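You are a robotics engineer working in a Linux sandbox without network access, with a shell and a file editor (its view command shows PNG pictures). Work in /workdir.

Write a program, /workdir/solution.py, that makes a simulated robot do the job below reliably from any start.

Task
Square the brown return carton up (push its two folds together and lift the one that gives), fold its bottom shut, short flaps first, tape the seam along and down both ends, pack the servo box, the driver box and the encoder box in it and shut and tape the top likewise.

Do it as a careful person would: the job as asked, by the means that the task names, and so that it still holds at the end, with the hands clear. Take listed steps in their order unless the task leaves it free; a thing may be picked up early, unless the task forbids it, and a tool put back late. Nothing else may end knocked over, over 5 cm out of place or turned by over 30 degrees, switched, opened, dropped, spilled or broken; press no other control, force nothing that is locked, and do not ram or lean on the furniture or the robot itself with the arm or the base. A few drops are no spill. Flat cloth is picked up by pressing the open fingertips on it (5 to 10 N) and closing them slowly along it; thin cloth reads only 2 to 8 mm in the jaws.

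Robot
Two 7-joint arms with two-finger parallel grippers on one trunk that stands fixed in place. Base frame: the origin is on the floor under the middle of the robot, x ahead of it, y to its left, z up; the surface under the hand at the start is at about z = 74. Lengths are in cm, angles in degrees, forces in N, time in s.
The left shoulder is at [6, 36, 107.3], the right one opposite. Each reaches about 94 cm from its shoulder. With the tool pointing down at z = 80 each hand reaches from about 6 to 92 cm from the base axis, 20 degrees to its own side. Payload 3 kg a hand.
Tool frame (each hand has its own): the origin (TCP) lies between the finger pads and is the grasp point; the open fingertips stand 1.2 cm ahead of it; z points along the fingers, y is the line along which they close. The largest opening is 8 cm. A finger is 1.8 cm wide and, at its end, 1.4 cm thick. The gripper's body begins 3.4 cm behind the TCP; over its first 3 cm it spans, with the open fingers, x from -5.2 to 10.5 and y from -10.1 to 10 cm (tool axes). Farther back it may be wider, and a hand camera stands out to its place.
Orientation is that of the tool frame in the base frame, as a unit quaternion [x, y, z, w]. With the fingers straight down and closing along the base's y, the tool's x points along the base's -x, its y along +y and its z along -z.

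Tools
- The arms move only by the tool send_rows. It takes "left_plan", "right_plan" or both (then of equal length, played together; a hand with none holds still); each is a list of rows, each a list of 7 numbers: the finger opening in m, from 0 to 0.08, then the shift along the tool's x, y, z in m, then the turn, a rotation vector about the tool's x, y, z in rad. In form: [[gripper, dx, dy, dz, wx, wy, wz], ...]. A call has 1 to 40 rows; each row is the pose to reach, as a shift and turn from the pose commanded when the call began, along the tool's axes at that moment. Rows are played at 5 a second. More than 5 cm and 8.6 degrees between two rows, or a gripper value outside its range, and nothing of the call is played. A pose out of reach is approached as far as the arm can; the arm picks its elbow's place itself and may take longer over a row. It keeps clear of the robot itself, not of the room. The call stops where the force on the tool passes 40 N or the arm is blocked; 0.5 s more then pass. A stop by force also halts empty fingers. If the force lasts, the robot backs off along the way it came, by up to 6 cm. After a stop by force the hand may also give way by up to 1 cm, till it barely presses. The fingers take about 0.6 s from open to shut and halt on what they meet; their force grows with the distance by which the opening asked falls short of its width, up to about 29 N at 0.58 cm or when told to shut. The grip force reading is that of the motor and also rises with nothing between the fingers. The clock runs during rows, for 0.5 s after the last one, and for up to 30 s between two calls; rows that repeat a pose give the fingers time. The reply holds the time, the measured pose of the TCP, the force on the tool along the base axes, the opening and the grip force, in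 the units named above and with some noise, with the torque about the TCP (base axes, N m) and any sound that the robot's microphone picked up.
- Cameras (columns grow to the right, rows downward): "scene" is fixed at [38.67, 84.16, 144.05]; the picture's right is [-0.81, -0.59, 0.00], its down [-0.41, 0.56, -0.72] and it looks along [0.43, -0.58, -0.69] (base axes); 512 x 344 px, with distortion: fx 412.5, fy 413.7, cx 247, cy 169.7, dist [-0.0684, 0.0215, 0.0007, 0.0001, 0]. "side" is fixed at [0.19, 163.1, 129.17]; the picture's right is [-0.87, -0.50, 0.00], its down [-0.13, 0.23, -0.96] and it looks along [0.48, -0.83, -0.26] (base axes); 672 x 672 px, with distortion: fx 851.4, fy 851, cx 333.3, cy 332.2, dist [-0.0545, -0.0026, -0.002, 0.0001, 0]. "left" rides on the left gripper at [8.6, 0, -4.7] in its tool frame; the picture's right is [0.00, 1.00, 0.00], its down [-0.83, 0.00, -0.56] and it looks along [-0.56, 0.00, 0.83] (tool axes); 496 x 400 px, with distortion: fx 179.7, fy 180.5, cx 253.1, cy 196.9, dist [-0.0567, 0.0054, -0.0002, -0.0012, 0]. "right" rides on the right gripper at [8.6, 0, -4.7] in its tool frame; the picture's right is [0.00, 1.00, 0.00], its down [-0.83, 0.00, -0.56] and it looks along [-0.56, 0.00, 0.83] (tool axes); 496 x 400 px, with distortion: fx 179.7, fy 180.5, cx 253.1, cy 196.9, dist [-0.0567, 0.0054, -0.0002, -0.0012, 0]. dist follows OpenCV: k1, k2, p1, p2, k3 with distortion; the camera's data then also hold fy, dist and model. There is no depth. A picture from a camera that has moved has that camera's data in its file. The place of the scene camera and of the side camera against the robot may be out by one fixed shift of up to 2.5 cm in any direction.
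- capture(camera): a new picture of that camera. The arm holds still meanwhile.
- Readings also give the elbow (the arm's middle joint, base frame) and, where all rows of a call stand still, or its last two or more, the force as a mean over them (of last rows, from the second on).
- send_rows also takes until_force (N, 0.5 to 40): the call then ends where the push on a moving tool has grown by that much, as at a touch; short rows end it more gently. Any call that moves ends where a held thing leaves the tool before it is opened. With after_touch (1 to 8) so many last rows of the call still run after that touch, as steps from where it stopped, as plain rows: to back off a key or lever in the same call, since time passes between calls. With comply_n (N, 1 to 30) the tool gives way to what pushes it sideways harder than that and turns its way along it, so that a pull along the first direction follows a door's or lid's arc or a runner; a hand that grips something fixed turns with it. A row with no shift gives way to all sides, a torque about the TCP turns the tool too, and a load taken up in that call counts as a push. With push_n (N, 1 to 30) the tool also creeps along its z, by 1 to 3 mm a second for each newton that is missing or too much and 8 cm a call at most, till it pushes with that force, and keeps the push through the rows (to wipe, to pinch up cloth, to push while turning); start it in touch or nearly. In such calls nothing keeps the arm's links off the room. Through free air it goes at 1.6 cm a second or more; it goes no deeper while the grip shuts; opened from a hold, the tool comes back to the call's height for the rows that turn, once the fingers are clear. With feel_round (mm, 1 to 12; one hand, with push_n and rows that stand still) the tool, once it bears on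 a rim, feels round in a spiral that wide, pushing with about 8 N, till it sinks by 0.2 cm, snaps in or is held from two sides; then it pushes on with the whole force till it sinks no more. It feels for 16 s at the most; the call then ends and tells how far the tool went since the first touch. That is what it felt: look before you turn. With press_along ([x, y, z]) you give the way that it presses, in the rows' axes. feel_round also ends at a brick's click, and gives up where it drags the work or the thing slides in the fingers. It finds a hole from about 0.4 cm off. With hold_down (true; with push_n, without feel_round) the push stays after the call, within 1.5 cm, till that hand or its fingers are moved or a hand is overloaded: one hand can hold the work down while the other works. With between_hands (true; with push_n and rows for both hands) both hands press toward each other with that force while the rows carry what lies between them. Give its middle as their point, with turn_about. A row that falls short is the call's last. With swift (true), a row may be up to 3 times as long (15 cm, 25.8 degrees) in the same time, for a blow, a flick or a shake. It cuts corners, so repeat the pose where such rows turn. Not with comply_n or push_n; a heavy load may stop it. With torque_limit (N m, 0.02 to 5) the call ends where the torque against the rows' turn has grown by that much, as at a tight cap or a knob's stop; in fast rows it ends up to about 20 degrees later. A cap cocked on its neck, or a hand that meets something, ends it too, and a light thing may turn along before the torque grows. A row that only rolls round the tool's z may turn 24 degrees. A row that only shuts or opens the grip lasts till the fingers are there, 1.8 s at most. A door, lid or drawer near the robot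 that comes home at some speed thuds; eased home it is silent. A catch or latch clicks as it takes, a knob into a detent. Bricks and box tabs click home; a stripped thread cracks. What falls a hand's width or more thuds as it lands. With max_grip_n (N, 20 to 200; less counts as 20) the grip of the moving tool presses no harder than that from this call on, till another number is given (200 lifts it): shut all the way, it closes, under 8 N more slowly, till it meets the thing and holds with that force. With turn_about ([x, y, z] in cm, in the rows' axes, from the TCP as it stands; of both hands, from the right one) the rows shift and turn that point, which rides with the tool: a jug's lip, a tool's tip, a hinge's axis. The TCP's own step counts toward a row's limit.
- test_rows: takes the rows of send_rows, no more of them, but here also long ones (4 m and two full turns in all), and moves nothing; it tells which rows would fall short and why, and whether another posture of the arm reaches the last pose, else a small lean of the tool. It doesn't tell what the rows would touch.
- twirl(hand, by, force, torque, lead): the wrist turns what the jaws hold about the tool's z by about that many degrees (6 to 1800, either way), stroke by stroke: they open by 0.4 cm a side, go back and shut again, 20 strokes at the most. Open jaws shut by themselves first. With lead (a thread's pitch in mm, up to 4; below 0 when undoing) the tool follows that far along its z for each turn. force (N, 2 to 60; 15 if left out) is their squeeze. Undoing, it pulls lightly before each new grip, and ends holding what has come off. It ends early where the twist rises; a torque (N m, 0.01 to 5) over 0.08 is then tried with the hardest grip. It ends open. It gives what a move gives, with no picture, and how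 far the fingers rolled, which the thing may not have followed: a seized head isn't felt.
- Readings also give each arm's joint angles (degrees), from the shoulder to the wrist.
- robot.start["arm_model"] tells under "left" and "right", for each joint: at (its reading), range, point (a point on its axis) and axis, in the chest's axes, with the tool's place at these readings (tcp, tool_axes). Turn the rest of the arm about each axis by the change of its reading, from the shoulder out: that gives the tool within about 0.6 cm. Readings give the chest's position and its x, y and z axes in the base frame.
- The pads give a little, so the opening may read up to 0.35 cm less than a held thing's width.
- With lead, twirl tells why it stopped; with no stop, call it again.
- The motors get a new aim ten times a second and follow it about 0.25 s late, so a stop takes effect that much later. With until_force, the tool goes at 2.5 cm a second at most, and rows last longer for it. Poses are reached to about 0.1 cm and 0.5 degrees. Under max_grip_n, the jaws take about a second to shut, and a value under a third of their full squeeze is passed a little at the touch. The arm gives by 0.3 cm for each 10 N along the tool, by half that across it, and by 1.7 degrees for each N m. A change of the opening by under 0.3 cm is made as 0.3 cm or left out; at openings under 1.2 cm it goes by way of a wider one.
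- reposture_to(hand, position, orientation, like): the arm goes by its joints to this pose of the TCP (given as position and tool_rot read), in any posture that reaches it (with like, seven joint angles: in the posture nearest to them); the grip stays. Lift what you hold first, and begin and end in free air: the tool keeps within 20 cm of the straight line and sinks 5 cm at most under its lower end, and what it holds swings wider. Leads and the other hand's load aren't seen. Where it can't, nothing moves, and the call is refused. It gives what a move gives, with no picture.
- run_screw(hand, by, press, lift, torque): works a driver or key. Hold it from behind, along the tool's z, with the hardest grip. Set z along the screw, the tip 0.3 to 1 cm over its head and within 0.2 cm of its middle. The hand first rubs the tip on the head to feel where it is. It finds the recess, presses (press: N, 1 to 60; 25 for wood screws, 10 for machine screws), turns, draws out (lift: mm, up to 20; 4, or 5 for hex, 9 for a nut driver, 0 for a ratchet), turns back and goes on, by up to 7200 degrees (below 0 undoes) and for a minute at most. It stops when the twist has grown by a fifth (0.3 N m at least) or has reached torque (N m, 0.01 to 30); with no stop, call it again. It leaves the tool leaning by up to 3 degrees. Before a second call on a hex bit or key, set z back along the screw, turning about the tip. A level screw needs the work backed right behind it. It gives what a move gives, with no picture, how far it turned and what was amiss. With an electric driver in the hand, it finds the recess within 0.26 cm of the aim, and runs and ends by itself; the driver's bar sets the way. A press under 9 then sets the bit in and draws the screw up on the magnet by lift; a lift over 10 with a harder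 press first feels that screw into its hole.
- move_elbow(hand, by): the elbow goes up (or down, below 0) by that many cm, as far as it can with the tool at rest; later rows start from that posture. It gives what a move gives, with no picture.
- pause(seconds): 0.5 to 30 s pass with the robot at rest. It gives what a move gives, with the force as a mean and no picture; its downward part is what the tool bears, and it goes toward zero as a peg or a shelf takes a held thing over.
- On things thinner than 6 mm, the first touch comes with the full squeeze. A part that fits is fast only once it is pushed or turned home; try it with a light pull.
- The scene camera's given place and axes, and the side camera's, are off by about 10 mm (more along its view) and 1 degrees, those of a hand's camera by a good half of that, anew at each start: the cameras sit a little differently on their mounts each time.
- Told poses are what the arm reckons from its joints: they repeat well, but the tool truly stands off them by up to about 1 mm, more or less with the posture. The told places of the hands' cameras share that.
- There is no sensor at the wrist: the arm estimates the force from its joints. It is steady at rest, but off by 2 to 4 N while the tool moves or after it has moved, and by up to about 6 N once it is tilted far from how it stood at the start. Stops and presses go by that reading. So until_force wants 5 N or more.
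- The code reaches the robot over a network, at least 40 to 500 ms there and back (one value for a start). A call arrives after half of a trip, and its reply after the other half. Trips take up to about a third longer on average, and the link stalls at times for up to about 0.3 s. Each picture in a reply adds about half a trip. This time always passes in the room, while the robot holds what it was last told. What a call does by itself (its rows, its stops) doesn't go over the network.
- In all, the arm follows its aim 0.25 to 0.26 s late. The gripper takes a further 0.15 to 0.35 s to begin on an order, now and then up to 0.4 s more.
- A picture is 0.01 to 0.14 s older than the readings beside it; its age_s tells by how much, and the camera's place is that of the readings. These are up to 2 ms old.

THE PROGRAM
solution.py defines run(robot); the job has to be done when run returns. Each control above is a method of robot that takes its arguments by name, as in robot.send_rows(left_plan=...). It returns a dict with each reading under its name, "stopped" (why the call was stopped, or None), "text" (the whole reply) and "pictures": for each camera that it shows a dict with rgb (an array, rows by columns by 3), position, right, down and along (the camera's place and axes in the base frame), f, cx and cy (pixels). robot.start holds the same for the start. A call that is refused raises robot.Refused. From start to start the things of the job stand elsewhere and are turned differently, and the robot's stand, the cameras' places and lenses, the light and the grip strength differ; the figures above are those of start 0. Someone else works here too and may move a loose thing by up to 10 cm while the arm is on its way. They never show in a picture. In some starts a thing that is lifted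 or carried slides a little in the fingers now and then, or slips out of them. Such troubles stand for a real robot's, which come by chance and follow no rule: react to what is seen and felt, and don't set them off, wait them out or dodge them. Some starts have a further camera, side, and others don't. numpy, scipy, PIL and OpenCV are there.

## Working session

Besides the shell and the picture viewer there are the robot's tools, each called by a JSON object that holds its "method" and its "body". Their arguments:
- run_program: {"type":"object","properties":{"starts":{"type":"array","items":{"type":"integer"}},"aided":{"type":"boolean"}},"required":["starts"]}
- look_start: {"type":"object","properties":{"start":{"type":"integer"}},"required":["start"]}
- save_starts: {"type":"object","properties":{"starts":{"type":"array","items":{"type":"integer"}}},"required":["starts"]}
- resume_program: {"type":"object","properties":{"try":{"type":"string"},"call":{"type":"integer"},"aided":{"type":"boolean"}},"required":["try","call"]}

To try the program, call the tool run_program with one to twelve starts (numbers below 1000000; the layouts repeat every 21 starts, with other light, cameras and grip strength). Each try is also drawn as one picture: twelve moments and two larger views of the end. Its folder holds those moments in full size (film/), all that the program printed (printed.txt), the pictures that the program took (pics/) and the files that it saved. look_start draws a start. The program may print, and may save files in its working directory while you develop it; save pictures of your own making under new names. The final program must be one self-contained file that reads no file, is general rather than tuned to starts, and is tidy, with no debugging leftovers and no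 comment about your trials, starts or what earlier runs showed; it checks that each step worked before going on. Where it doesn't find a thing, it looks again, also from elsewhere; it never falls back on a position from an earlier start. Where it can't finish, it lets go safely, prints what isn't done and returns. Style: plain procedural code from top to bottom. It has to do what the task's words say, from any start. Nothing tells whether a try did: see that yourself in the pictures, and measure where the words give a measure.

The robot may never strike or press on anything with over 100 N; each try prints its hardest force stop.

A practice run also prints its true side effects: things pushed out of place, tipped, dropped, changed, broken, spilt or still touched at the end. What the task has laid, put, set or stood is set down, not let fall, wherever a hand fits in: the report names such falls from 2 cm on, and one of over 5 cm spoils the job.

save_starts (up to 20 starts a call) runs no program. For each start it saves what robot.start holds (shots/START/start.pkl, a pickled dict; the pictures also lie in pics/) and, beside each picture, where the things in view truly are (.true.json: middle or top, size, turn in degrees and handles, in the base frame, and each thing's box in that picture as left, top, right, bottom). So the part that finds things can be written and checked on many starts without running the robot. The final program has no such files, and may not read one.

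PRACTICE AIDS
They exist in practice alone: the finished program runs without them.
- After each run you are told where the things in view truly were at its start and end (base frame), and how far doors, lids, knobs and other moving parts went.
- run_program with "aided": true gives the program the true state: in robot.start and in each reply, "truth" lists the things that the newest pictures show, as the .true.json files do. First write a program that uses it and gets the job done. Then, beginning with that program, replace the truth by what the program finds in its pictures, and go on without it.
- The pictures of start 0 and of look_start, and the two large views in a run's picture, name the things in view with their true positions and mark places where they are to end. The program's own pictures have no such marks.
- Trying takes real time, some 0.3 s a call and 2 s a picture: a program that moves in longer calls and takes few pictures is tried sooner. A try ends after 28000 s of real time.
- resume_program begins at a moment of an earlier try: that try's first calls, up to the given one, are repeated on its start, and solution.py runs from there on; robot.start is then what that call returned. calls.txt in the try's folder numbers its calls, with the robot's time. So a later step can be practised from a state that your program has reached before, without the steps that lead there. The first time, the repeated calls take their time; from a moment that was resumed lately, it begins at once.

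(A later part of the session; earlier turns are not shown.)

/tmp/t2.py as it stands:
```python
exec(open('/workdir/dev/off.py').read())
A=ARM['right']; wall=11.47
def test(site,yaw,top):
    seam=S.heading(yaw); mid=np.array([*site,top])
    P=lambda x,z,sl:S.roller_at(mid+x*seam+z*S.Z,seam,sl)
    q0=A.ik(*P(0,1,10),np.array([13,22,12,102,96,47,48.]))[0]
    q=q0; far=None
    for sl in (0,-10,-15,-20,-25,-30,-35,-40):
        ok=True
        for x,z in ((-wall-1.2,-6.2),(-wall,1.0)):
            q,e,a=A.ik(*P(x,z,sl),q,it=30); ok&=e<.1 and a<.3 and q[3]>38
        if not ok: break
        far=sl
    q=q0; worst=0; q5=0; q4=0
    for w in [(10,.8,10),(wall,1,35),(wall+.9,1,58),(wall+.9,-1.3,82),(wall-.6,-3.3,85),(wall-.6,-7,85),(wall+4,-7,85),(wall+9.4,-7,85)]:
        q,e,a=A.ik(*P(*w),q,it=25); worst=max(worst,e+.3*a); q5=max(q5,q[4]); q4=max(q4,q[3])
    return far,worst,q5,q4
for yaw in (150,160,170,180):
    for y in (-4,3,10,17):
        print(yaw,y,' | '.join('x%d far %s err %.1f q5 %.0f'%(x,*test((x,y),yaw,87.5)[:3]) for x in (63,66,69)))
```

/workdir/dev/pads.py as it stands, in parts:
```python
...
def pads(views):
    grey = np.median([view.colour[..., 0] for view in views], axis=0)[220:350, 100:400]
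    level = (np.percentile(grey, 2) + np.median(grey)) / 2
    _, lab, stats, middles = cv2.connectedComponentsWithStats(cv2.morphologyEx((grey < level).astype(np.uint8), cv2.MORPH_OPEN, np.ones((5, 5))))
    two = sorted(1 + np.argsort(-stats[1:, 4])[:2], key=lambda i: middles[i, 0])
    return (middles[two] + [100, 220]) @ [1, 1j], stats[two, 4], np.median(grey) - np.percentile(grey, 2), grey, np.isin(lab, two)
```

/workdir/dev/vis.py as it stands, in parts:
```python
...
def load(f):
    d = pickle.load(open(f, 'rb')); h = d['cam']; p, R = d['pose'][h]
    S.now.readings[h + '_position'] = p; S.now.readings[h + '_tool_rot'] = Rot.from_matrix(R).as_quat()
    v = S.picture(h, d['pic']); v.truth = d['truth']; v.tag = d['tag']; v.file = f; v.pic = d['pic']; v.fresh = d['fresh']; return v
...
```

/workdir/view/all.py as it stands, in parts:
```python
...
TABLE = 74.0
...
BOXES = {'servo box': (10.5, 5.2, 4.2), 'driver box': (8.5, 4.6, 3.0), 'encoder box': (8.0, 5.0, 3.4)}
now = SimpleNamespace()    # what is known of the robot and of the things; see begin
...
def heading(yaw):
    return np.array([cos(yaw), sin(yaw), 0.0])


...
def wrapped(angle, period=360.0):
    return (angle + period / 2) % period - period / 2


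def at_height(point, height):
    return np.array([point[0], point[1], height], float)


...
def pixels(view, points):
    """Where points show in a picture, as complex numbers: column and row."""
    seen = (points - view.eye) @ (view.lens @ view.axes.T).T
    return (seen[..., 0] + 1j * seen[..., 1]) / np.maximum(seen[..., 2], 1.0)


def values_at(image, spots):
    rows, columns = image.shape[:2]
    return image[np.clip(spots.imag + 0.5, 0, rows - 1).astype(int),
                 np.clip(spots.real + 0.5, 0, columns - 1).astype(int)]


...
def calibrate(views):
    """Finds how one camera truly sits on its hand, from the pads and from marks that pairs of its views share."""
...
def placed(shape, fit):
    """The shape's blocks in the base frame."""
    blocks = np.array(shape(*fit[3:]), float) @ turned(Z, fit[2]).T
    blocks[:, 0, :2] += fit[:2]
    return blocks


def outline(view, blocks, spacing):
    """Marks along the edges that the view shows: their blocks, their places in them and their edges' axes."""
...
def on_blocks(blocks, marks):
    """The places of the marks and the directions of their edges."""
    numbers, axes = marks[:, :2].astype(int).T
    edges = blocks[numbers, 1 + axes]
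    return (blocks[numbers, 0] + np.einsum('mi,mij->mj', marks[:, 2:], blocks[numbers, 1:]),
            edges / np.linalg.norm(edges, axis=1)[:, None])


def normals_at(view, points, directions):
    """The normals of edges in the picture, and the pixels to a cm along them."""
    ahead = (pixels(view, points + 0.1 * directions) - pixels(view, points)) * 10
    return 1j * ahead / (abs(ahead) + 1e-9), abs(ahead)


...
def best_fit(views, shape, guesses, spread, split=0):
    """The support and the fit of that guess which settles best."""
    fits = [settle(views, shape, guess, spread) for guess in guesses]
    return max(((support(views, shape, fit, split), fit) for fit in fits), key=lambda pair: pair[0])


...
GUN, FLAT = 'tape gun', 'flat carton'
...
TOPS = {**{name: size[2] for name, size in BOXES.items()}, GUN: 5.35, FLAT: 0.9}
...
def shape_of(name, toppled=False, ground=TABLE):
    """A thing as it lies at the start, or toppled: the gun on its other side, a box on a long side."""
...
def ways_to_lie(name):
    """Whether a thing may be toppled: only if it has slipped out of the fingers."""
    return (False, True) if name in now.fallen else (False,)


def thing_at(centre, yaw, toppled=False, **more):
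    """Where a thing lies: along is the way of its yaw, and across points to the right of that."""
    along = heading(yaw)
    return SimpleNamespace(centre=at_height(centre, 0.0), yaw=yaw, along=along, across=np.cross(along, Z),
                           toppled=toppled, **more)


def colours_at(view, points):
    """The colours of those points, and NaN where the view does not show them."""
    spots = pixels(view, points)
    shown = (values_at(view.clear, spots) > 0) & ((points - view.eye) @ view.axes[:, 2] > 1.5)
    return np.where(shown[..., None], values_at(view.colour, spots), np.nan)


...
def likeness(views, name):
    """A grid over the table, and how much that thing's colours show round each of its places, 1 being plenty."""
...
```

```bash
cd /workdir; cat dev/pads.py; echo ------; cat dev/t2.py; echo ------; cat dev/vis.py; ls /tmp/ev* dev
```

```text
exec(open('/workdir/dev/cal.py').read())
runs=[r for r in sorted(glob.glob('runs/0[89][0-9]_*')+glob.glob('runs/1[0-9][0-9]_*')) if len(glob.glob(r+'/look_*'))>14 and os.path.exists(r+'/look_012_survey_right.pkl') and os.path.exists(r+'/look_001_survey_left.pkl')]
runs=list({r.split('start')[-1]:r for r in runs}.values())
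def pads(views):
    grey = np.median([view.colour[..., 0] for view in views], axis=0)[220:350, 100:400]
    level = (np.percentile(grey, 2) + np.median(grey)) / 2
    _, lab, stats, middles = cv2.connectedComponentsWithStats(cv2.morphologyEx((grey < level).astype(np.uint8), cv2.MORPH_OPEN, np.ones((5, 5))))
    two = sorted(1 + np.argsort(-stats[1:, 4])[:2], key=lambda i: middles[i, 0])
    return (middles[two] + [100, 220]) @ [1, 1j], stats[two, 4], np.median(grey) - np.percentile(grey, 2), grey, np.isin(lab, two)
------
import pickle,numpy as np
np.set_printoptions(precision=2,suppress=True)
o=pickle.load(open('/tmp/ev0.pkl','rb'))+pickle.load(open('/tmp/ev1.pkl','rb'))
for n in sorted({r[2] for r in o}):
    for k in (3,4):
        a=np.array([r[k] for r in o if r[2]==n]); print(n,len(a),'old' if k==3 else 'new','err',np.percentile(a[:,0],[50,90,100]),'score',np.percentile(a[:,1],[0,5,50]))
for r in o:
    if r[4][0]>0.45 or r[4][1]<0.7: print(r[:3],np.array(r[3:]).ravel())
------
import types, glob, pickle, time, sys, numpy as np, cv2, os
from scipy.spatial.transform import Rotation as Rot
S = types.ModuleType('S'); sys.modules['S']=S
exec(compile(''.join(open(f).read() for f in sorted(glob.glob('/workdir/src/*.py'))),'/workdir/view/all.py','exec'), S.__dict__)
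open('/workdir/view/all.py','w').write(''.join(open(f).read() for f in sorted(glob.glob('/workdir/src/*.py'))))
np.set_printoptions(precision=2, suppress=True, linewidth=170)
vars(S.now).update(readings={}, heard=[], held={}, seen={}, edge=None, site=None, carton=None, broken_off=False, taped=set(), bare={}, packed={}, gun_home=None, fallen=set(), pose={}, opening={}, mount=dict(left=np.zeros(6), right=np.zeros(6)))
def load(f):
    d = pickle.load(open(f, 'rb')); h = d['cam']; p, R = d['pose'][h]
    S.now.readings[h + '_position'] = p; S.now.readings[h + '_tool_rot'] = Rot.from_matrix(R).as_quat()
    v = S.picture(h, d['pic']); v.truth = d['truth']; v.tag = d['tag']; v.file = f; v.pic = d['pic']; v.fresh = d['fresh']; return v
def looks(run, pat='*'): return [load(f) for f in sorted(glob.glob('%s/look_*_%s.pkl' % (run, pat)))]
def calib(run):
    c = '/workdir/dev/mounts.pkl'; M = pickle.load(open(c, 'rb')) if os.path.exists(c) else {}
    k = run.split('start')[-1]
    if k not in M:
        for h in S.HANDS: S.calibrate(looks(run, 'survey_' + h)[:6])
        M[k] = dict(S.now.mount); pickle.dump(M, open(c, 'wb'))
    S.now.mount.update(M[k])
def draw(view, pts, sc=2, col=(0,255,255), im=None):
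    if im is None: im = cv2.resize(np.clip(255*(np.maximum(view.rgb,0)/255)**0.75,0,255).astype(np.uint8), None, fx=sc, fy=sc, interpolation=cv2.INTER_CUBIC)
    for z in S.pixels(view, pts).ravel(): cv2.circle(im, (int(((z.real+.5)*sc-.5)*8), int(((z.imag+.5)*sc-.5)*8)), 6, col, -1, cv2.LINE_AA, 3)
    return im
def montage(f, ims, cols):
    ims = list(ims)
    while len(ims) % cols: ims.append(ims[0] * 0)
    cv2.imwrite(f, np.vstack([np.hstack(ims[i:i + cols]) for i in range(0, len(ims), cols)])[..., ::-1])
/tmp/ev0.pkl
/tmp/ev1.pkl

dev:
aid.py
b_things_onedge.txt
best_ctx8a.py
c_job_v1.txt
cal.py
cam.py
drv.py
e1.py
e10.py
e11.py
e12.py
e13.py
e14.py
e15.py
e16.py
e17.py
e18.py
e19.py
e2.py
e20.py
e21.py
e22.py
e23.py
e3.py
e4.py
e5.py
e6.py
e7.py
e8.py
e9.py
ed.py
fv.py
go
gx
kin.py
layouts.pkl
lg
lib0.py
lk.py
mk
mounts.pkl
off.py
op.py
pads.pkl
pads.py
pairs0.pkl
pairs1.pkl
plotlay.py
r1.py
r2.py
r3.py
raw.py
s1.py
slips.py
sm
solution_v1.py
src_ctx10a
src_ctx11a
src_ctx12a
src_ctx12b
src_ctx13a
src_ctx13b
src_ctx14a
src_ctx7
src_ctx9a
sw.py
t.py
t1.py
t10.py
t11.py
t12.py
t13.py
t14.py
t2.py
t3.py
t4.py
t5.py
t6.py
t7.py
t8.py
t9.py
truem0.pkl
truem1.pkl
tv.py
v.py
vis.py
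x1.py
x2.py
x3.py
```

```bash
cd /workdir; cat src/a_base.py src/b_look.py
```

```text
"""Squares up the return carton, tapes its bottom, packs the three boxes and tapes its top.

Lengths are in cm, angles in degrees, forces in N; places are in the base frame.
A pose is a pair: the place of the TCP and the matrix of the tool's axes.
"""
import itertools
import math
from functools import partial
from types import SimpleNamespace

import cv2
import numpy as np
from scipy.ndimage import map_coordinates, maximum_filter
from scipy.optimize import least_squares
from scipy.spatial.transform import Rotation

X, Y, Z = np.eye(3)
HANDS = ('left', 'right')
SIDE = {'left': 1, 'right': -1}
SHOULDER = {'left': np.array([6.0, 36.0, 107.3]), 'right': np.array([6.0, -36.0, 107.3])}
REST = {'left': np.array([58.0, 46.0, 106.0]), 'right': np.array([58.0, -25.0, 106.0])}
DOWN = np.diag([-1.0, 1.0, -1.0])
TIP = 1.2                # the fingertips stand this far ahead of the TCP
FINGER_WIDTH, FINGER_THICKNESS = 1.8, 1.4
TABLE = 74.0
SITE_Y = 18.0            # both hands reach the work here

# The carton: hinge to hinge, and the thickness of its board.
LENGTH, WIDTH, WALL, FLAP, BOARD = 20.0, 14.0, 9.1, 7.15, 0.37
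# Height of the long flaps' hinges; those of the short flaps lie one board lower.
RIM = {'bottom': TABLE + 16.2, 'top': TABLE + 9.3}
FLOOR = TABLE + 0.8
BOXES = {'servo box': (10.5, 5.2, 4.2), 'driver box': (8.5, 4.6, 3.0), 'encoder box': (8.0, 5.0, 3.4)}

now = SimpleNamespace()    # what is known of the robot and of the things; see begin


class Trouble(Exception):
    """A step did not work."""


# ------------------------------------------------------------------ geometry

def sin(degrees):
    return math.sin(math.radians(degrees))


def cos(degrees):
    return math.cos(math.radians(degrees))


def unit(vector):
    return np.asarray(vector, float) / np.linalg.norm(vector)


def turned(axis, degrees):
    return Rotation.from_rotvec(unit(axis) * math.radians(degrees)).as_matrix()


def heading(yaw):
    return np.array([cos(yaw), sin(yaw), 0.0])


def yaw_of(vector):
    return math.degrees(math.atan2(vector[1], vector[0]))


def wrapped(angle, period=360.0):
    return (angle + period / 2) % period - period / 2


def at_height(point, height):
    return np.array([point[0], point[1], height], float)


def tool_axes(fingers, camera_side):
    """Tool axes with the fingers pointing that way and the hand's camera on that side."""
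    z = unit(fingers)
    x = unit(camera_side - z * (camera_side @ z))
    return np.column_stack([x, np.cross(z, x), z])


def leaning(wrist_side, lean, camera_side):
    """Tool axes with the fingers down and the wrist leaning over toward wrist_side."""
    return tool_axes(-Z * cos(lean) - wrist_side * sin(lean), camera_side)


def tips_at(point, axes):
    """The pose with those axes that has the fingertips at that point."""
    return point - TIP * axes[:, 2], axes


def shifted(pose, shift):
    return pose[0] + shift, pose[1]


def lean_and_spin(hand, pose, wrist=-45.0):
    """Splits the tool's turn into a lean and a spin about the vertical, with the last joint near that angle."""
    turn = Rotation.from_matrix(pose[1] @ DOWN)
    _, _, z, w = turn.as_quat()
    near = yaw_of(pose[0] - SHOULDER[hand]) + wrist * SIDE[hand]
    spin = near + wrapped(2 * math.degrees(math.atan2(z, w)) - near)
    return (turn * Rotation.from_rotvec(-Z * math.radians(spin))).as_rotvec(), spin


def stretch(hand, pose):
    """How far the wrist is from the shoulder, 1 being about as far as the arm reaches."""
    flange = pose[0] - 21.0 * pose[1][:, 2] - SHOULDER[hand]
    along = flange @ pose[1][:, 2]
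    return math.hypot(np.linalg.norm(flange - along * pose[1][:, 2]) - 8.8, along) / 69.5


def within_reach(hand, pose):
    """Whether the arm reaches that pose with its last joint inside its range."""
    wrist = SIDE[hand] * (lean_and_spin(hand, pose)[1] - yaw_of(pose[0] - 21.0 * pose[1][:, 2] - SHOULDER[hand]))
    return stretch(hand, pose) < 1 and -198 < wrist < 108


def drawn_in(hand, pose, most=1.01):
    """That pose, brought toward the shoulder if it stretches the arm by more than that."""
    while stretch(hand, pose) > most:
        pose = shifted(pose, 0.2 * unit(SHOULDER[hand] - pose[0]))
    return pose


# ------------------------------------------------------------------ motion

def take(reply):
    """Keeps the readings and the sounds of a reply."""
    now.readings.update(reply)
    for line in reply['text'].splitlines():
        if line.startswith('heard:'):
            now.heard += [sound.strip() for sound in line[6:].split(',')]
    return reply


def measured(hand):
    return (np.array(now.readings[hand + '_position'], float),
            Rotation.from_quat(now.readings[hand + '_tool_rot']).as_matrix())


def force(hand):
    return np.array(now.readings[hand + '_force'], float)


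def check_held():
    for hand, held in now.held.items():
        if now.readings[hand + '_opening'] < held.width - 1:
            raise Trouble('the %s slipped out of the fingers' % held.name)


def corners(hand, poses):
    """Place, lean and spin, as one vector, of the present pose and of each of the given ones."""
    lean, spin = lean_and_spin(hand, now.pose[hand], now.readings[hand + '_joint angles'][6])
    vectors = [np.r_[now.pose[hand][0], lean, spin]]
    for pose in poses:
        lean, within_range = lean_and_spin(hand, pose)
        change = wrapped(within_range - spin)
        spin = spin + change if abs(change) < 30 else within_range
        vectors.append(np.r_[pose[0], lean, spin])
    return np.array(vectors)


def follow(step=4.0, turn=8.0, until_force=None, **waypoints):
    """Moves the named hands together through their lists of poses; tells whether a touch ended it."""
    ways = {hand: corners(hand, poses) for hand, poses in waypoints.items()}
    legs = np.diff(list(ways.values()), axis=1)
    turns = np.degrees(np.linalg.norm(legs[..., 3:6], axis=2)) + abs(legs[..., 6])
    counts = np.maximum(np.linalg.norm(legs[..., :3], axis=2) / step, turns / turn).max(axis=0)
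    counts = np.maximum(1, np.ceil(counts - 1e-6)).astype(int)
    paths = {}
    for hand, way in ways.items():
        rows = np.vstack([np.linspace(way[i], way[i + 1], count + 1)[1:] for i, count in enumerate(counts)])
        paths[hand] = [(row[:3], Rotation.from_rotvec(row[3:6]).as_matrix() @ turned(Z, row[6]) @ DOWN) for row in rows]
    options = {'until_force': until_force} if until_force else {}
    for first in range(0, counts.sum(), 40):
        plans = {}
        for hand, path in paths.items():
            place, axes = now.pose[hand]
            plans[hand + '_plan'] = [
                [now.opening[hand] / 100, *map(float, axes.T @ (pose[0] - place) / 100),
                 *map(float, Rotation.from_matrix(axes.T @ pose[1]).as_rotvec())] for pose in path[first:first + 40]]
            now.pose[hand] = path[first:first + 40][-1]
        stopped = take(now.robot.send_rows(**plans, **options))['stopped']
        short = [hand for hand in paths if np.linalg.norm(measured(hand)[0] - now.pose[hand][0]) > 2.0]
        if stopped or short:
            now.pose.update({hand: measured(hand) for hand in paths})
            if until_force and stopped:
                return True
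            raise Trouble(stopped or 'the %s hand fell short of its place' % short[0])
        check_held()
    return False


def move(hand, *poses, **options):
    return follow(**{hand: poses}, **options)


def move_both(*pairs, **options):
    follow(left=[pair[0] for pair in pairs], right=[pair[1] for pair in pairs], **options)


def both_shifted(pair, shift):
    return [shifted(pose, shift) for pose in pair]


def set_jaws(hand, opening, max_grip=200):
    now.opening[hand] = opening
    take(now.robot.send_rows(**{hand + '_plan': [[opening / 100, 0, 0, 0, 0, 0, 0]] * 2}, max_grip_n=max_grip))
    return now.readings[hand + '_opening']


def over_the_top(hand, pose, height):
    """Waypoints: straight up, across at that height or more, and down to the pose."""
    now.pose[hand] = measured(hand)
    raised = [(at_height(place, max(place[2], height)), axes) for place, axes in (now.pose[hand], pose)]
    return [drawn_in(hand, corner) for corner in raised] + [pose]


def travel(hand, pose, height=102.0):
    move(hand, *over_the_top(hand, pose, height))


def travel_both(pair, height=102.0):
    follow(**{hand: over_the_top(hand, pose, height) for hand, pose in zip(HANDS, pair)})


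def place_elbow(hand, outward=0.0):
    """Brings an elbow that has strayed to one side back over the arm, or swung outward from there by that angle."""
    swing = -SIDE[hand] * outward
    if abs(now.readings[hand + '_joint angles'][2] - swing) < 20:
        return
    place, axes = now.pose[hand]
    bearing = yaw_of(place - SHOULDER[hand])
    wrist = SIDE[hand] * (lean_and_spin(hand, now.pose[hand])[1] - bearing)
    try:
        reply = take(now.robot.reposture_to(hand=hand, position=place.tolist(),
                                            orientation=Rotation.from_matrix(axes).as_quat().tolist(),
                                            like=[bearing - swing, 25.0, swing, 95.0, -swing, 60.0, wrist]))
    except now.robot.Refused:
        return
    now.pose[hand] = measured(hand)
    if reply['stopped']:
        raise Trouble(reply['stopped'])


def rest(hand):
    now.opening[hand] = 8.0
    travel(hand, (REST[hand], DOWN))
    place_elbow(hand)


def rest_both():
    now.opening.update(left=8.0, right=8.0)
    travel_both([(REST[hand], DOWN) for hand in HANDS])
    for hand in HANDS:
        place_elbow(hand)


# ------------------------------------------------------------------ pictures

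CAMERA = np.array([8.6, 0.0, -4.7])    # in the tool's frame
CAMERA_SLANT = 34.2
PADS = np.array([[-4.7, 4.5, 9.17], [4.7, 4.5, 9.17]])    # the open fingers' pads, in the camera's told frame
# Eye and target of the left and of the right camera. The views differ in heading and slant.
SURVEY = [
    (((50, 46, 111), (72, 46, 74)), ((50, -14, 111), (72, -10, 74))),
    (((56, 70, 108), (76, 48, 74)), ((56, 8, 108), (76, -10, 74))),
    (((74, 72, 106), (76, 48, 74)), ((59, -14, 109), (65, -12, 74))),
    (((66, 38, 112), (72, 35, 74)), ((70, -26, 105), (75, 0, 74))),
    (((54, 24, 108), (74, 48, 74)), ((56, -30, 106), (76, -4, 74))),
    (((50, 38, 102), (88, 30, 78)), ((50, -6, 102), (88, 12, 78))),
]


def looking(eye, target):
    """The pose in which a hand's camera at eye shows the target a little above the picture's middle."""
    sight = np.subtract(target, eye, dtype=float)
    back = -unit(at_height(sight, 0.0))
    axes = leaning(back, math.degrees(math.acos(-unit(sight)[2])) + 8 - CAMERA_SLANT, back)
    return eye - axes @ CAMERA, axes


def picture(hand, shot):
    """A hand camera's picture without distortion, with its colours and edges worked out."""
    lens = np.array([[shot['f'], 0, shot['cx']], [0, shot['fy'], shot['cy']], [0, 0, 1]])
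    rows, columns = shot['rgb'].shape[:2]
    maps = cv2.initUndistortRectifyMap(lens, np.array(shot['dist'], float), None, lens, (columns, rows), cv2.CV_32F)
    rgb = cv2.remap(np.asarray(shot['rgb'], np.float32), *maps, cv2.INTER_CUBIC, borderMode=cv2.BORDER_REPLICATE)
    y, x = np.mgrid[:rows, :columns]
    x, y = abs(x - shot['cx']) / shot['f'], (y - shot['cy']) / shot['fy']
    clear = (y < np.where(x < 0.25, 0.62, 0.22)).astype(np.float32)    # the fingers and the hand hide the rest
    clear[[0, -1]] = clear[:, [0, -1]] = 0
    light = cv2.GaussianBlur(np.maximum(rgb, 0), (0, 0), 0.7) + 10
    channels = np.float32([[1 / 3, 1, 0], [1 / 3, -1, 1], [1 / 3, 0, -1]])    # grey, red - green, green - blue
    slope = (cv2.Sobel(light, -1, 1, 0) + 1j * cv2.Sobel(light, -1, 0, 1)) / (8 * cv2.GaussianBlur(light, (0, 0), 3))
    slope = slope @ (channels * np.float32([1, 2.5, 2.5]))
    view = SimpleNamespace(hand=hand, lens=lens, rgb=rgb, clear=clear, colour=np.log(light) @ channels,
                           told_eye=np.array(shot['position'], float),
                           told_axes=np.column_stack([shot['right'], shot['down'], shot['along']]))
    # Edges as complex numbers of twice their normal's angle: their strength, and that levelled off at 1.
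    view.edges = (slope ** 2).sum(axis=2) * clear
    view.lines = view.edges / ((abs(slope) ** 2).sum(axis=2) + 0.025 ** 2)
    mount_camera(view, now.mount[hand])
    return view


def mount_camera(view, mount):
    """Corrects the camera's told place by a shift and a turn, both in its own axes."""
    view.eye = view.told_eye + view.told_axes @ mount[:3]
    view.axes = view.told_axes @ Rotation.from_rotvec(np.radians(mount[3:])).as_matrix()


def photo(hand):
    return picture(hand, take(now.robot.capture(camera=hand))['pictures'][hand])


def pixels(view, points):
    """Where points show in a picture, as complex numbers: column and row."""
    seen = (points - view.eye) @ (view.lens @ view.axes.T).T
    return (seen[..., 0] + 1j * seen[..., 1]) / np.maximum(seen[..., 2], 1.0)


def values_at(image, spots):
    rows, columns = image.shape[:2]
    return image[np.clip(spots.imag + 0.5, 0, rows - 1).astype(int),
                 np.clip(spots.real + 0.5, 0, columns - 1).astype(int)]


def dark_pads(views):
    """Where the middles of both pads show. Unlike the room behind them, they are the same in all views."""
    grey = np.median([view.colour[210:360, 80:420, 0] for view in views], axis=0)
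    dark = np.uint8(grey < (np.percentile(grey, 2) + np.median(grey)) / 2)
    _, _, stats, middles = cv2.connectedComponentsWithStats(cv2.morphologyEx(dark, cv2.MORPH_OPEN, np.ones((5, 5))))
    return np.sort((middles[1 + np.argsort(-stats[1:, cv2.CC_STAT_AREA])[:2]] + [80, 210]) @ [1, 1j])


def calibrate(views):
    """Finds how one camera truly sits on its hand, from the pads and from marks that pairs of its views share."""
    sift = cv2.SIFT_create(nfeatures=1500, contrastThreshold=0.012, enable_precise_upscale=True)
    marks = []
    for view in views:
        grey = cv2.normalize(np.sqrt(np.maximum(view.rgb.mean(axis=2), 0)), None, 0, 255, cv2.NORM_MINMAX, cv2.CV_8U)
        spots, looks = sift.detectAndCompute(grey, view.clear.astype(np.uint8))
        rays = np.array([(*spot.pt, 1.0) for spot in spots]) @ np.linalg.inv(view.lens).T
        marks.append((rays / np.linalg.norm(rays, axis=1)[:, None], looks))
    pairs = []
    for i, j in itertools.combinations(range(len(views)), 2):
        nearest = cv2.BFMatcher().knnMatch(marks[i][1], marks[j][1], 2)
        matches = [(best.queryIdx, best.trainIdx) for best, other in nearest if best.distance < 0.8 * other.distance]
        first, second = np.array(matches, int).reshape(-1, 2).T
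        pairs.append((views[i], marks[i][0][first], views[j], marks[j][0][second]))

    def misses(mount):
        """How far the two rays to each mark pass each other, in pixels."""
        for view in views:
            mount_camera(view, mount)
        errors = []
        for one, rays, other, other_rays in pairs:
            base, a, b = unit(other.eye - one.eye), rays @ one.axes.T, other_rays @ other.axes.T
            errors.append(np.cross(a, b) @ base * one.lens[0, 0] / np.sqrt(2.0001 - (a @ base) ** 2 - (b @ base) ** 2))
        return np.concatenate(errors)

    def pad_misses(mount):
        view = views[0]
        mount_camera(view, mount)
        errors = pixels(view, view.told_eye + PADS @ view.told_axes.T) - pads
        return np.r_[errors.real, errors.imag]

    pads = dark_pads(views)
    mount = least_squares(lambda mount: np.r_[pad_misses(mount), 2 * mount[3:]], np.zeros(6)).x
    for scale in (3.0, 1.5, 0.8):
        likely = abs(misses(mount)) < 3 * scale    # most of the matches may be false
        mount = least_squares(lambda mount: np.r_[misses(mount)[likely], np.tile(pad_misses(mount), 20)], mount,
                              loss='cauchy', f_scale=scale).x
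    if np.sum(abs(misses(mount)) < 0.6) < 60 or abs(mount).max() > 3.5:
        raise Trouble('the camera on the %s hand could not be calibrated' % views[0].hand)
    now.mount[views[0].hand] = mount
```

```bash
cd /workdir; ls runs/105_start239 | head -130 | tr '\n' ' '; cat dev/cal.py; cat dev/aid.py | head -80
```

```text
calls.txt film film.png fit_028.pkl fit_030.pkl fit_032.pkl fit_034.pkl fit_036.pkl fit_041.pkl fit_043.pkl fit_045.pkl fit_051.pkl fit_053.pkl fit_055.pkl fit_057.pkl fit_064.pkl fit_074.pkl fit_081.pkl fit_083.pkl fit_085.pkl fit_090.pkl fit_092.pkl fit_094.pkl log.txt look_001_survey_left.pkl look_002_survey_right.pkl look_003_survey_left.pkl look_004_survey_right.pkl look_005_survey_left.pkl look_006_survey_right.pkl look_007_survey_left.pkl look_008_survey_right.pkl look_009_survey_left.pkl look_010_survey_right.pkl look_011_survey_left.pkl look_012_survey_right.pkl look_013_encoder_right.pkl look_014_encoder_right.pkl look_015_pre_right.pkl look_016_encoder_right.pkl look_017_encoder_right.pkl look_018_tape_right.pkl look_019_tape_right.pkl look_020_pre_right.pkl look_021_tape_right.pkl look_022_tape_right.pkl look_023_flat_left.pkl look_024_flat_left.pkl look_025_flat_left.pkl look_026_flat_left.pkl look_027_open_left.pkl look_028_open_right.pkl look_029_open_left.pkl look_030_open_right.pkl look_031_bottom_left.pkl look_032_bottom_right.pkl look_033_bottom_left.pkl look_034_bottom_right.pkl look_035_bottom_left.pkl look_036_bottom_right.pkl look_037_tape_right.pkl look_038_tape_right.pkl look_039_pre_right.pkl look_040_bottom_left.pkl look_041_bottom_left.pkl look_042_bottom_left.pkl look_043_bottom_left.pkl look_044_bottom_left.pkl look_045_bottom_left.pkl look_046_tape_right.pkl look_047_tape_right.pkl look_048_seam_left.pkl look_049_seam_right.pkl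 look_050_half_left.pkl look_051_half_right.pkl look_052_top_left.pkl look_053_top_right.pkl look_054_top_left.pkl look_055_top_right.pkl look_056_top_left.pkl look_057_top_right.pkl look_058_servo_left.pkl look_059_servo_left.pkl look_060_pre_left.pkl look_061_inside_left.pkl look_062_inside_left.pkl look_063_top_left.pkl look_064_top_right.pkl look_065_driver_left.pkl look_066_driver_left.pkl look_067_pre_left.pkl look_068_driver_left.pkl look_069_driver_left.pkl look_070_pre_left.pkl look_071_inside_left.pkl look_072_inside_left.pkl look_073_top_left.pkl look_074_top_right.pkl look_075_encoder_right.pkl look_076_encoder_right.pkl look_077_pre_right.pkl look_078_inside_right.pkl look_079_inside_right.pkl look_080_top_left.pkl look_081_top_right.pkl look_082_top_left.pkl look_083_top_right.pkl look_084_top_left.pkl look_085_top_right.pkl look_086_tape_right.pkl look_087_tape_right.pkl look_088_pre_right.pkl look_089_top_left.pkl look_090_top_left.pkl look_091_top_left.pkl look_092_top_left.pkl look_093_top_left.pkl look_094_top_left.pkl look_095_tape_right.pkl look_096_tape_right.pkl look_097_seam_left.pkl look_098_seam_right.pkl pics printed.txt solution.py state_01.pkl state_02.pkl state_03.pkl state_04.pkl state_05.pkl exec(open('/workdir/dev/vis.py').read())
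import itertools
from scipy.optimize import least_squares
def pairs_of(views, ratio=0.8):
    sift = cv2.SIFT_create(nfeatures=1500, contrastThreshold=0.012, enable_precise_upscale=True)
    marks = []
    for view in views:
        grey = cv2.normalize(np.sqrt(np.maximum(view.rgb.mean(axis=2), 0)), None, 0, 255, cv2.NORM_MINMAX, cv2.CV_8U)
        spots, looks = sift.detectAndCompute(grey, view.clear.astype(np.uint8))
        rays = np.array([(*spot.pt, 1.0) for spot in spots]) @ np.linalg.inv(view.lens).T
        marks.append((rays / np.linalg.norm(rays, axis=1)[:, None], looks))
    pairs = []
    for i, j in itertools.combinations(range(len(views)), 2):
        nearest = cv2.BFMatcher().knnMatch(marks[i][1], marks[j][1], 2)
        matches = [(best.queryIdx, best.trainIdx) for best, other in nearest if best.distance < ratio * other.distance]
        first, second = np.array(matches, int).reshape(-1, 2).T
        pairs.append((views[i], marks[i][0][first], views[j], marks[j][0][second]))
    return pairs
def misses(views, pairs, mount):
    for view in views: S.mount_camera(view, mount)
    errors = []
    for one, rays, other, other_rays in pairs:
        base, a, b = S.unit(other.eye - one.eye), rays @ one.axes.T, other_rays @ other.axes.T
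        errors.append(np.cross(a, b) @ base * one.lens[0, 0] / np.sqrt(2.0001 - (a @ base) ** 2 - (b @ base) ** 2))
    return np.concatenate(errors)
def solve(views, pairs, mount=None, scales=(4.0, 3.0, 2.0, 1.3, 0.8, 0.5, 0.3), verbose=False):
    mount = np.zeros(6) if mount is None else np.array(mount, float)
    for scale in scales:
        likely = abs(misses(views, pairs, mount)) < 3 * scale
        r = least_squares(lambda mount: np.r_[misses(views, pairs, mount)[likely], 0.3 * mount], mount, loss='cauchy', f_scale=scale); mount = r.x
        if verbose: print('   ', scale, mount, likely.sum(), np.sum(abs(misses(views, pairs, mount)) < 0.6))
    return mount, r

# ================= dev harness =================
import sys, pickle, os
np.set_printoptions(precision=2, suppress=True, linewidth=170)
DEV = SimpleNamespace(n=0, truth={}, quiet=False, log=open('log.txt', 'w', buffering=1), k=0, seen={})
def log(*a): print(*a, file=DEV.log)
def T(name):
    return DEV.truth.get(name) or DEV.truth.get('brown return carton ' + name)
def cstate():
    out = []
    for t in now.readings.get('truth') or []:
        n = t['name']
        if n == 'brown return carton': out.insert(0, 'C%s_y%.0f_t%s' % (','.join('%.1f' % v for v in t['centre']), t['yaw'], t.get('tilt')))
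        elif n.startswith('brown') and 'now' in t and abs(t['now']) > 1.5 and 'back wall' not in n and 'right wall' not in n:
            out.append('%s=%.0f' % (''.join(w[0] for w in n.split()[3:5]), t['now']))
    moved = []
    for t in now.readings.get('truth') or []:
        n = t['name']
        if n == 'red tape gun' and now.readings['right_opening'] < 2.4 and t.get('handles'):
            p, R = measured('right'); c = R.T @ (np.array(t['centre']) - p); hd = R.T @ (np.array(t['handles'][0]) - p)
            u = unit(c - hd - [0, 1.8, 0]); moved.append('sw%.1f,%.1f' % (math.degrees(math.atan2(u[2], -u[0])), c @ u - 4.3))
        elif not n.startswith('brown'):
            v = (tuple(t['centre']), t['yaw'], t.get('tilt'))
            if DEV.seen.setdefault(n, v) != v: moved.append('[%s_%s_y%.0f_t%s]' % (n[:5], ','.join('%.1f' % x for x in v[0]), v[1], v[2])); DEV.seen[n] = v
    return ' '.join(out[:1] + sorted(out[1:]) + moved)
_take = take
def take(reply):
    h0 = len(now.heard); _take(reply); DEV.n += 1
    for t in reply.get('truth') or []: DEV.truth[t['name']] = t
    f = sys._getframe(1); names = []
    while f and f.f_code.co_name != 'run':
        if f.f_code.co_name not in ('follow', 'move', 'move_both', 'travel', 'travel_both', 'take', 'photo', '_photo', 'set_jaws'): names.append('%s:%d' % (f.f_code.co_name, f.f_lineno))
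        f = f.f_back
    r = now.readings
    if 'left_position' in reply and not DEV.quiet:
        f1 = lambda v: ','.join('%.1f' % x for x in v)
        fm = lambda v: ','.join('%.0f' % x for x in v)
        arms = ''
        for h in HANDS:
            v = np.r_[r[h + '_position'], np.array(r[h + '_force']) / 20, r[h + '_opening']]
            if np.abs(v - DEV.seen.get(h, 0)).max() > 0.15 or ''.join(names).startswith(('place_elbow', 'wait_with')): arms += '%s%s F%s%s ' % (h[0].upper(), f1(r[h + '_position']), fm(r[h + '_force']), (' o%.2f' % v[6] if v[6] < 7.8 else '') + (' q%s' % fm(r[h + '_joint angles'][:3]) if abs(r[h + '_joint angles'][2]) > 20 or 'wait_with' in ''.join(names) else '')); DEV.seen[h] = v
        cs = cstate().split(' '); new = [w for w in cs if w not in DEV.seen.get('cs', [])]; DEV.seen['cs'] = cs
        log('%d %s %s| %s %s %s' % (DEV.n, names[0] if names else '', arms, ' '.join(new), ' '.join(now.heard[h0:]), reply['stopped'] or ''))
        extra = [l for l in reply['text'].splitlines() if l.strip() and not l.startswith(('left_', 'right_', 'time', 'chest', 'heard', 'left joints', 'right joints', 'taken', 'stops so far')) and l != reply['stopped']]
        if extra and not reply['stopped']: log('   >>', ' / '.join(extra)[:260])
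        for h in HANDS:
            q = r[h + '_joint angles']
            if abs(q[4]) > 160 or q[5] < -29 or q[6] > 115 or q[6] < -205 or q[3] < 32 or abs(q[1]) > 95 or abs(q[0]) > 160 or abs(q[2]) > 160: log('   limit?', h, q)
    return reply
_photo, _find, _fit_carton = photo, find, fit_carton
def photo(hand):
    r = take(now.robot.capture(camera=hand)); pic = r['pictures'][hand]; f = sys._getframe(1); tag = 'x'
    while f:
        n = f.f_code.co_name
        if n == 'survey': tag = 'survey'; break
        if n == 'find' and 'name' in f.f_locals: tag = f.f_locals['name'].split()[0]; break
        if n == 'carton_views': tag = f.f_locals['carton'].state.split()[0]; break
        if n == 'pick_up': tag = 'pre'; break
        if n == 'bare_places': tag = 'seam'; break
        if n == 'look_inside': tag = 'inside'; break
        f = f.f_back
    DEV.k += 1
    pickle.dump(dict(pic=pic, tag=tag, cam=hand, truth=dict(DEV.truth), fresh=[t['name'] for t in r.get('truth') or []], pose={h: measured(h) for h in HANDS}, call=DEV.n, edge=now.edge, mount=dict(now.mount)), open('look_%03d_%s_%s.pkl' % (DEV.k, tag, hand), 'wb'))
    return picture(hand, pic)
def find(name):
    x = _find(name); t = T({GUN: 'red tape gun', FLAT: 'brown return carton'}.get(name, name)); err = ''
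    if t: err = 'err %s %.1f' % ((x.centre - t['centre'] - 7 * (name == FLAT) * heading(t['yaw']))[:2], wrapped(x.yaw - t['yaw'], 180 if name in BOXES else 360))
    log('   found', name, x.centre[:2], '%.0f s%.2f' % (x.yaw, x.score), err)
    return x
def true_carton(state):
    t = T('brown return carton'); yaw = 90 + wrapped(t['yaw'] - 90, 180)
    if yaw < 30: yaw += 180
    c = np.array(t['centre']); ac = np.cross(heading(yaw), Z)
    if state == 'bottom': c = c + 7.18 * ac
    if state == 'top': c = c - 7.18 * ac
    if T('left wall'): c = c - heading(t['yaw']) * 7 * sin(T('left wall')['now'] - 90)
    return thing_at(c, yaw)
_best_fit = best_fit
def best_fit(views, *a, **k):
    r = _best_fit(views, *a, **k); f = sys._getframe(1)
```

```bash
cd /workdir; cp -r src dev/src_ctx15a; cat > dev/ev.py <<'EOF'
exec(open('/workdir/dev/pads.py').read())
part=int(sys.argv[1])
old=S.spot
src=open('/workdir/dev/newspot.py').read(); ns=S.__dict__.copy(); 
exec(src,S.__dict__); new=S.spot
out=[]
import re
rs=[r for r in runs if int(r[5:8])>=95][part::2]
for r in rs:
    fs=sorted(glob.glob(r+'/look_*')); S.now.edge=pickle.load(open(fs[14],'rb'))['edge']
    for h in S.HANDS: S.calibrate([load(f) for f in fs[:12] if h in f])
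    k=12
    while k<len(fs)-1:
        a,b=[re.match(r'look_\d+_(\w+?)_',os.path.basename(f)).group(1) for f in fs[k:k+2]]
        if a==b and a in ('encoder','servo','driver','tape','flat'):
            vs=[load(f) for f in fs[k:k+2]]; k+=2
            n={'tape':S.GUN,'flat':S.FLAT}.get(a,a+' box'); tn={S.GUN:'red tape gun',S.FLAT:'brown return carton'}.get(n,n)
            if tn not in vs[1].fresh: continue
            t=vs[1].truth[tn]; c=np.array(t['centre'],float)
            if (t.get('tilt') or 0)>8 and n!=S.FLAT: continue
            if n==S.FLAT: c=c+7*S.heading(t['yaw'])
            res=[]
            for fn in (old,new):
                t0=time.process_time(); x=fn(vs,n,c+[0.7,-0.6,0]); dt=time.process_time()-t0
                res.append((np.linalg.norm((x.centre-c)[:2]),x.score,abs(S.wrapped(x.yaw-t['yaw'],180)),dt) if x else (9,0,9,dt))
            out.append((r[5:],k,n,*res))
        else: k+=1
pickle.dump(out,open('/tmp/ev%d.pkl'%part,'wb'))
EOF
cat > dev/newspot.py <<'EOF'
def search2(views, shape, guess, reach, turns, keep=4, step=0.6):
    xs, ys = (np.arange(-extent, extent + 0.1, step) for extent in np.broadcast_to(reach, 2))
    shifts = np.stack(np.meshgrid(xs, ys, [0.0], indexing='ij'), axis=-1).astype(np.float32)
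    scores = np.zeros((len(turns), len(xs), len(ys)))
    for view in views:
        lines = cv2.GaussianBlur(view.lines.real, (0, 0), 1.5) + 1j * cv2.GaussianBlur(view.lines.imag, (0, 0), 1.5)
        for score, turn in zip(scores, turns):
            blocks = placed(shape, np.r_[guess[:2], guess[2] + turn, guess[3:]])
            points, directions = on_blocks(blocks, outline(view, blocks, 2.0))
            normals, scale = normals_at(view, points, directions)
            score += (values_at(lines, pixels(view, shifts + points)) @ (scale / normals ** 2)).real
    peaks = np.argwhere(scores == maximum_filter(scores, 5))
    peaks = peaks[np.argsort(-scores[tuple(peaks.T)])[:keep]]
    return [np.r_[guess[0] + xs[i], guess[1] + ys[j], guess[2] + turns[k], guess[3:]] for k, i, j in peaks]

def spot(views, name, *places):
    def fitted(toppled):
        shape = shape_of(name, toppled)
        turns = np.arange(0, 180 if name == FLAT else 360, 10 if name in BOXES else 4)
        coarse = search2(near, shape, np.r_[place[:2], 0.0], 3.0 if name in BOXES else 6.0, turns, keep=6)
        guesses = [search2(near, shape, guess, 0.75, range(-6, 7, 2), keep=1, step=0.25)[0] for guess in coarse]
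        return *best_fit(near, shape, guesses, [2, 2, 10], split=name == GUN), toppled

    grid, colour = likeness(views, name)
    peaks = (colour == maximum_filter(colour, 11)) & (colour > 0.04)
    for place in [*places, *grid[peaks][np.argsort(-colour[peaks])[:4]]]:
        place = at_height(place, TABLE + TOPS[name])
        near = [view for view in views if np.isfinite(colours_at(view, place)[0])]
        near = sorted(near, key=lambda view: np.linalg.norm(view.eye - place))[:4]
        if not near:
            continue
        score, fit, toppled = max(map(fitted, ways_to_lie(name)), key=lambda found: found[0])
        hue = colour[np.linalg.norm(grid[..., :2] - fit[:2], axis=2) < 2].max(initial=0)
        if score > 0.55 and hue > 0.04:
            both_ways = [thing_at(fit, wrapped(fit[2] + turn), toppled, score=score) for turn in (0, 180)]
            now.seen[name] = max(both_ways, key=partial(slit_darkness, near)) if name == FLAT else both_ways[0]
            return now.seen[name]
    return None
EOF
cat > dev/t2.py <<'EOF'
import pickle,numpy as np
np.set_printoptions(precision=2,suppress=True)
o=pickle.load(open('/tmp/ev0.pkl','rb'))+pickle.load(open('/tmp/ev1.pkl','rb'))
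for n in sorted({r[2] for r in o}):
    for k in (3,4):
        a=np.array([r[k] for r in o if r[2]==n]); print(n,len(a),'old' if k==3 else 'new','err',np.percentile(a[:,0],[50,90,100]),'score',np.percentile(a[:,1],[0,5,50]),'yaw',np.percentile(a[:,2],[50,90,100]),'t',a[:,3].mean().round(2))
for r in o:
    if max(r[4][0],r[3][0])>0.45 or min(r[4][1],r[3][1])<0.65: print(r[:3],np.array(r[3:]).ravel())
EOF
export OMP_NUM_THREADS=1; (timeout 3000 python dev/ev.py 0 > /tmp/e0.txt 2>&1 &); timeout 3000 python dev/ev.py 1 > /tmp/e1.txt 2>&1; sleep 30; cat /tmp/e0.txt /tmp/e1.txt; python dev/t2.py
```

```text
Still running in the background as job /tmp/bash_jobs.1000/1dc288cc81d3 (pid 18445).
```

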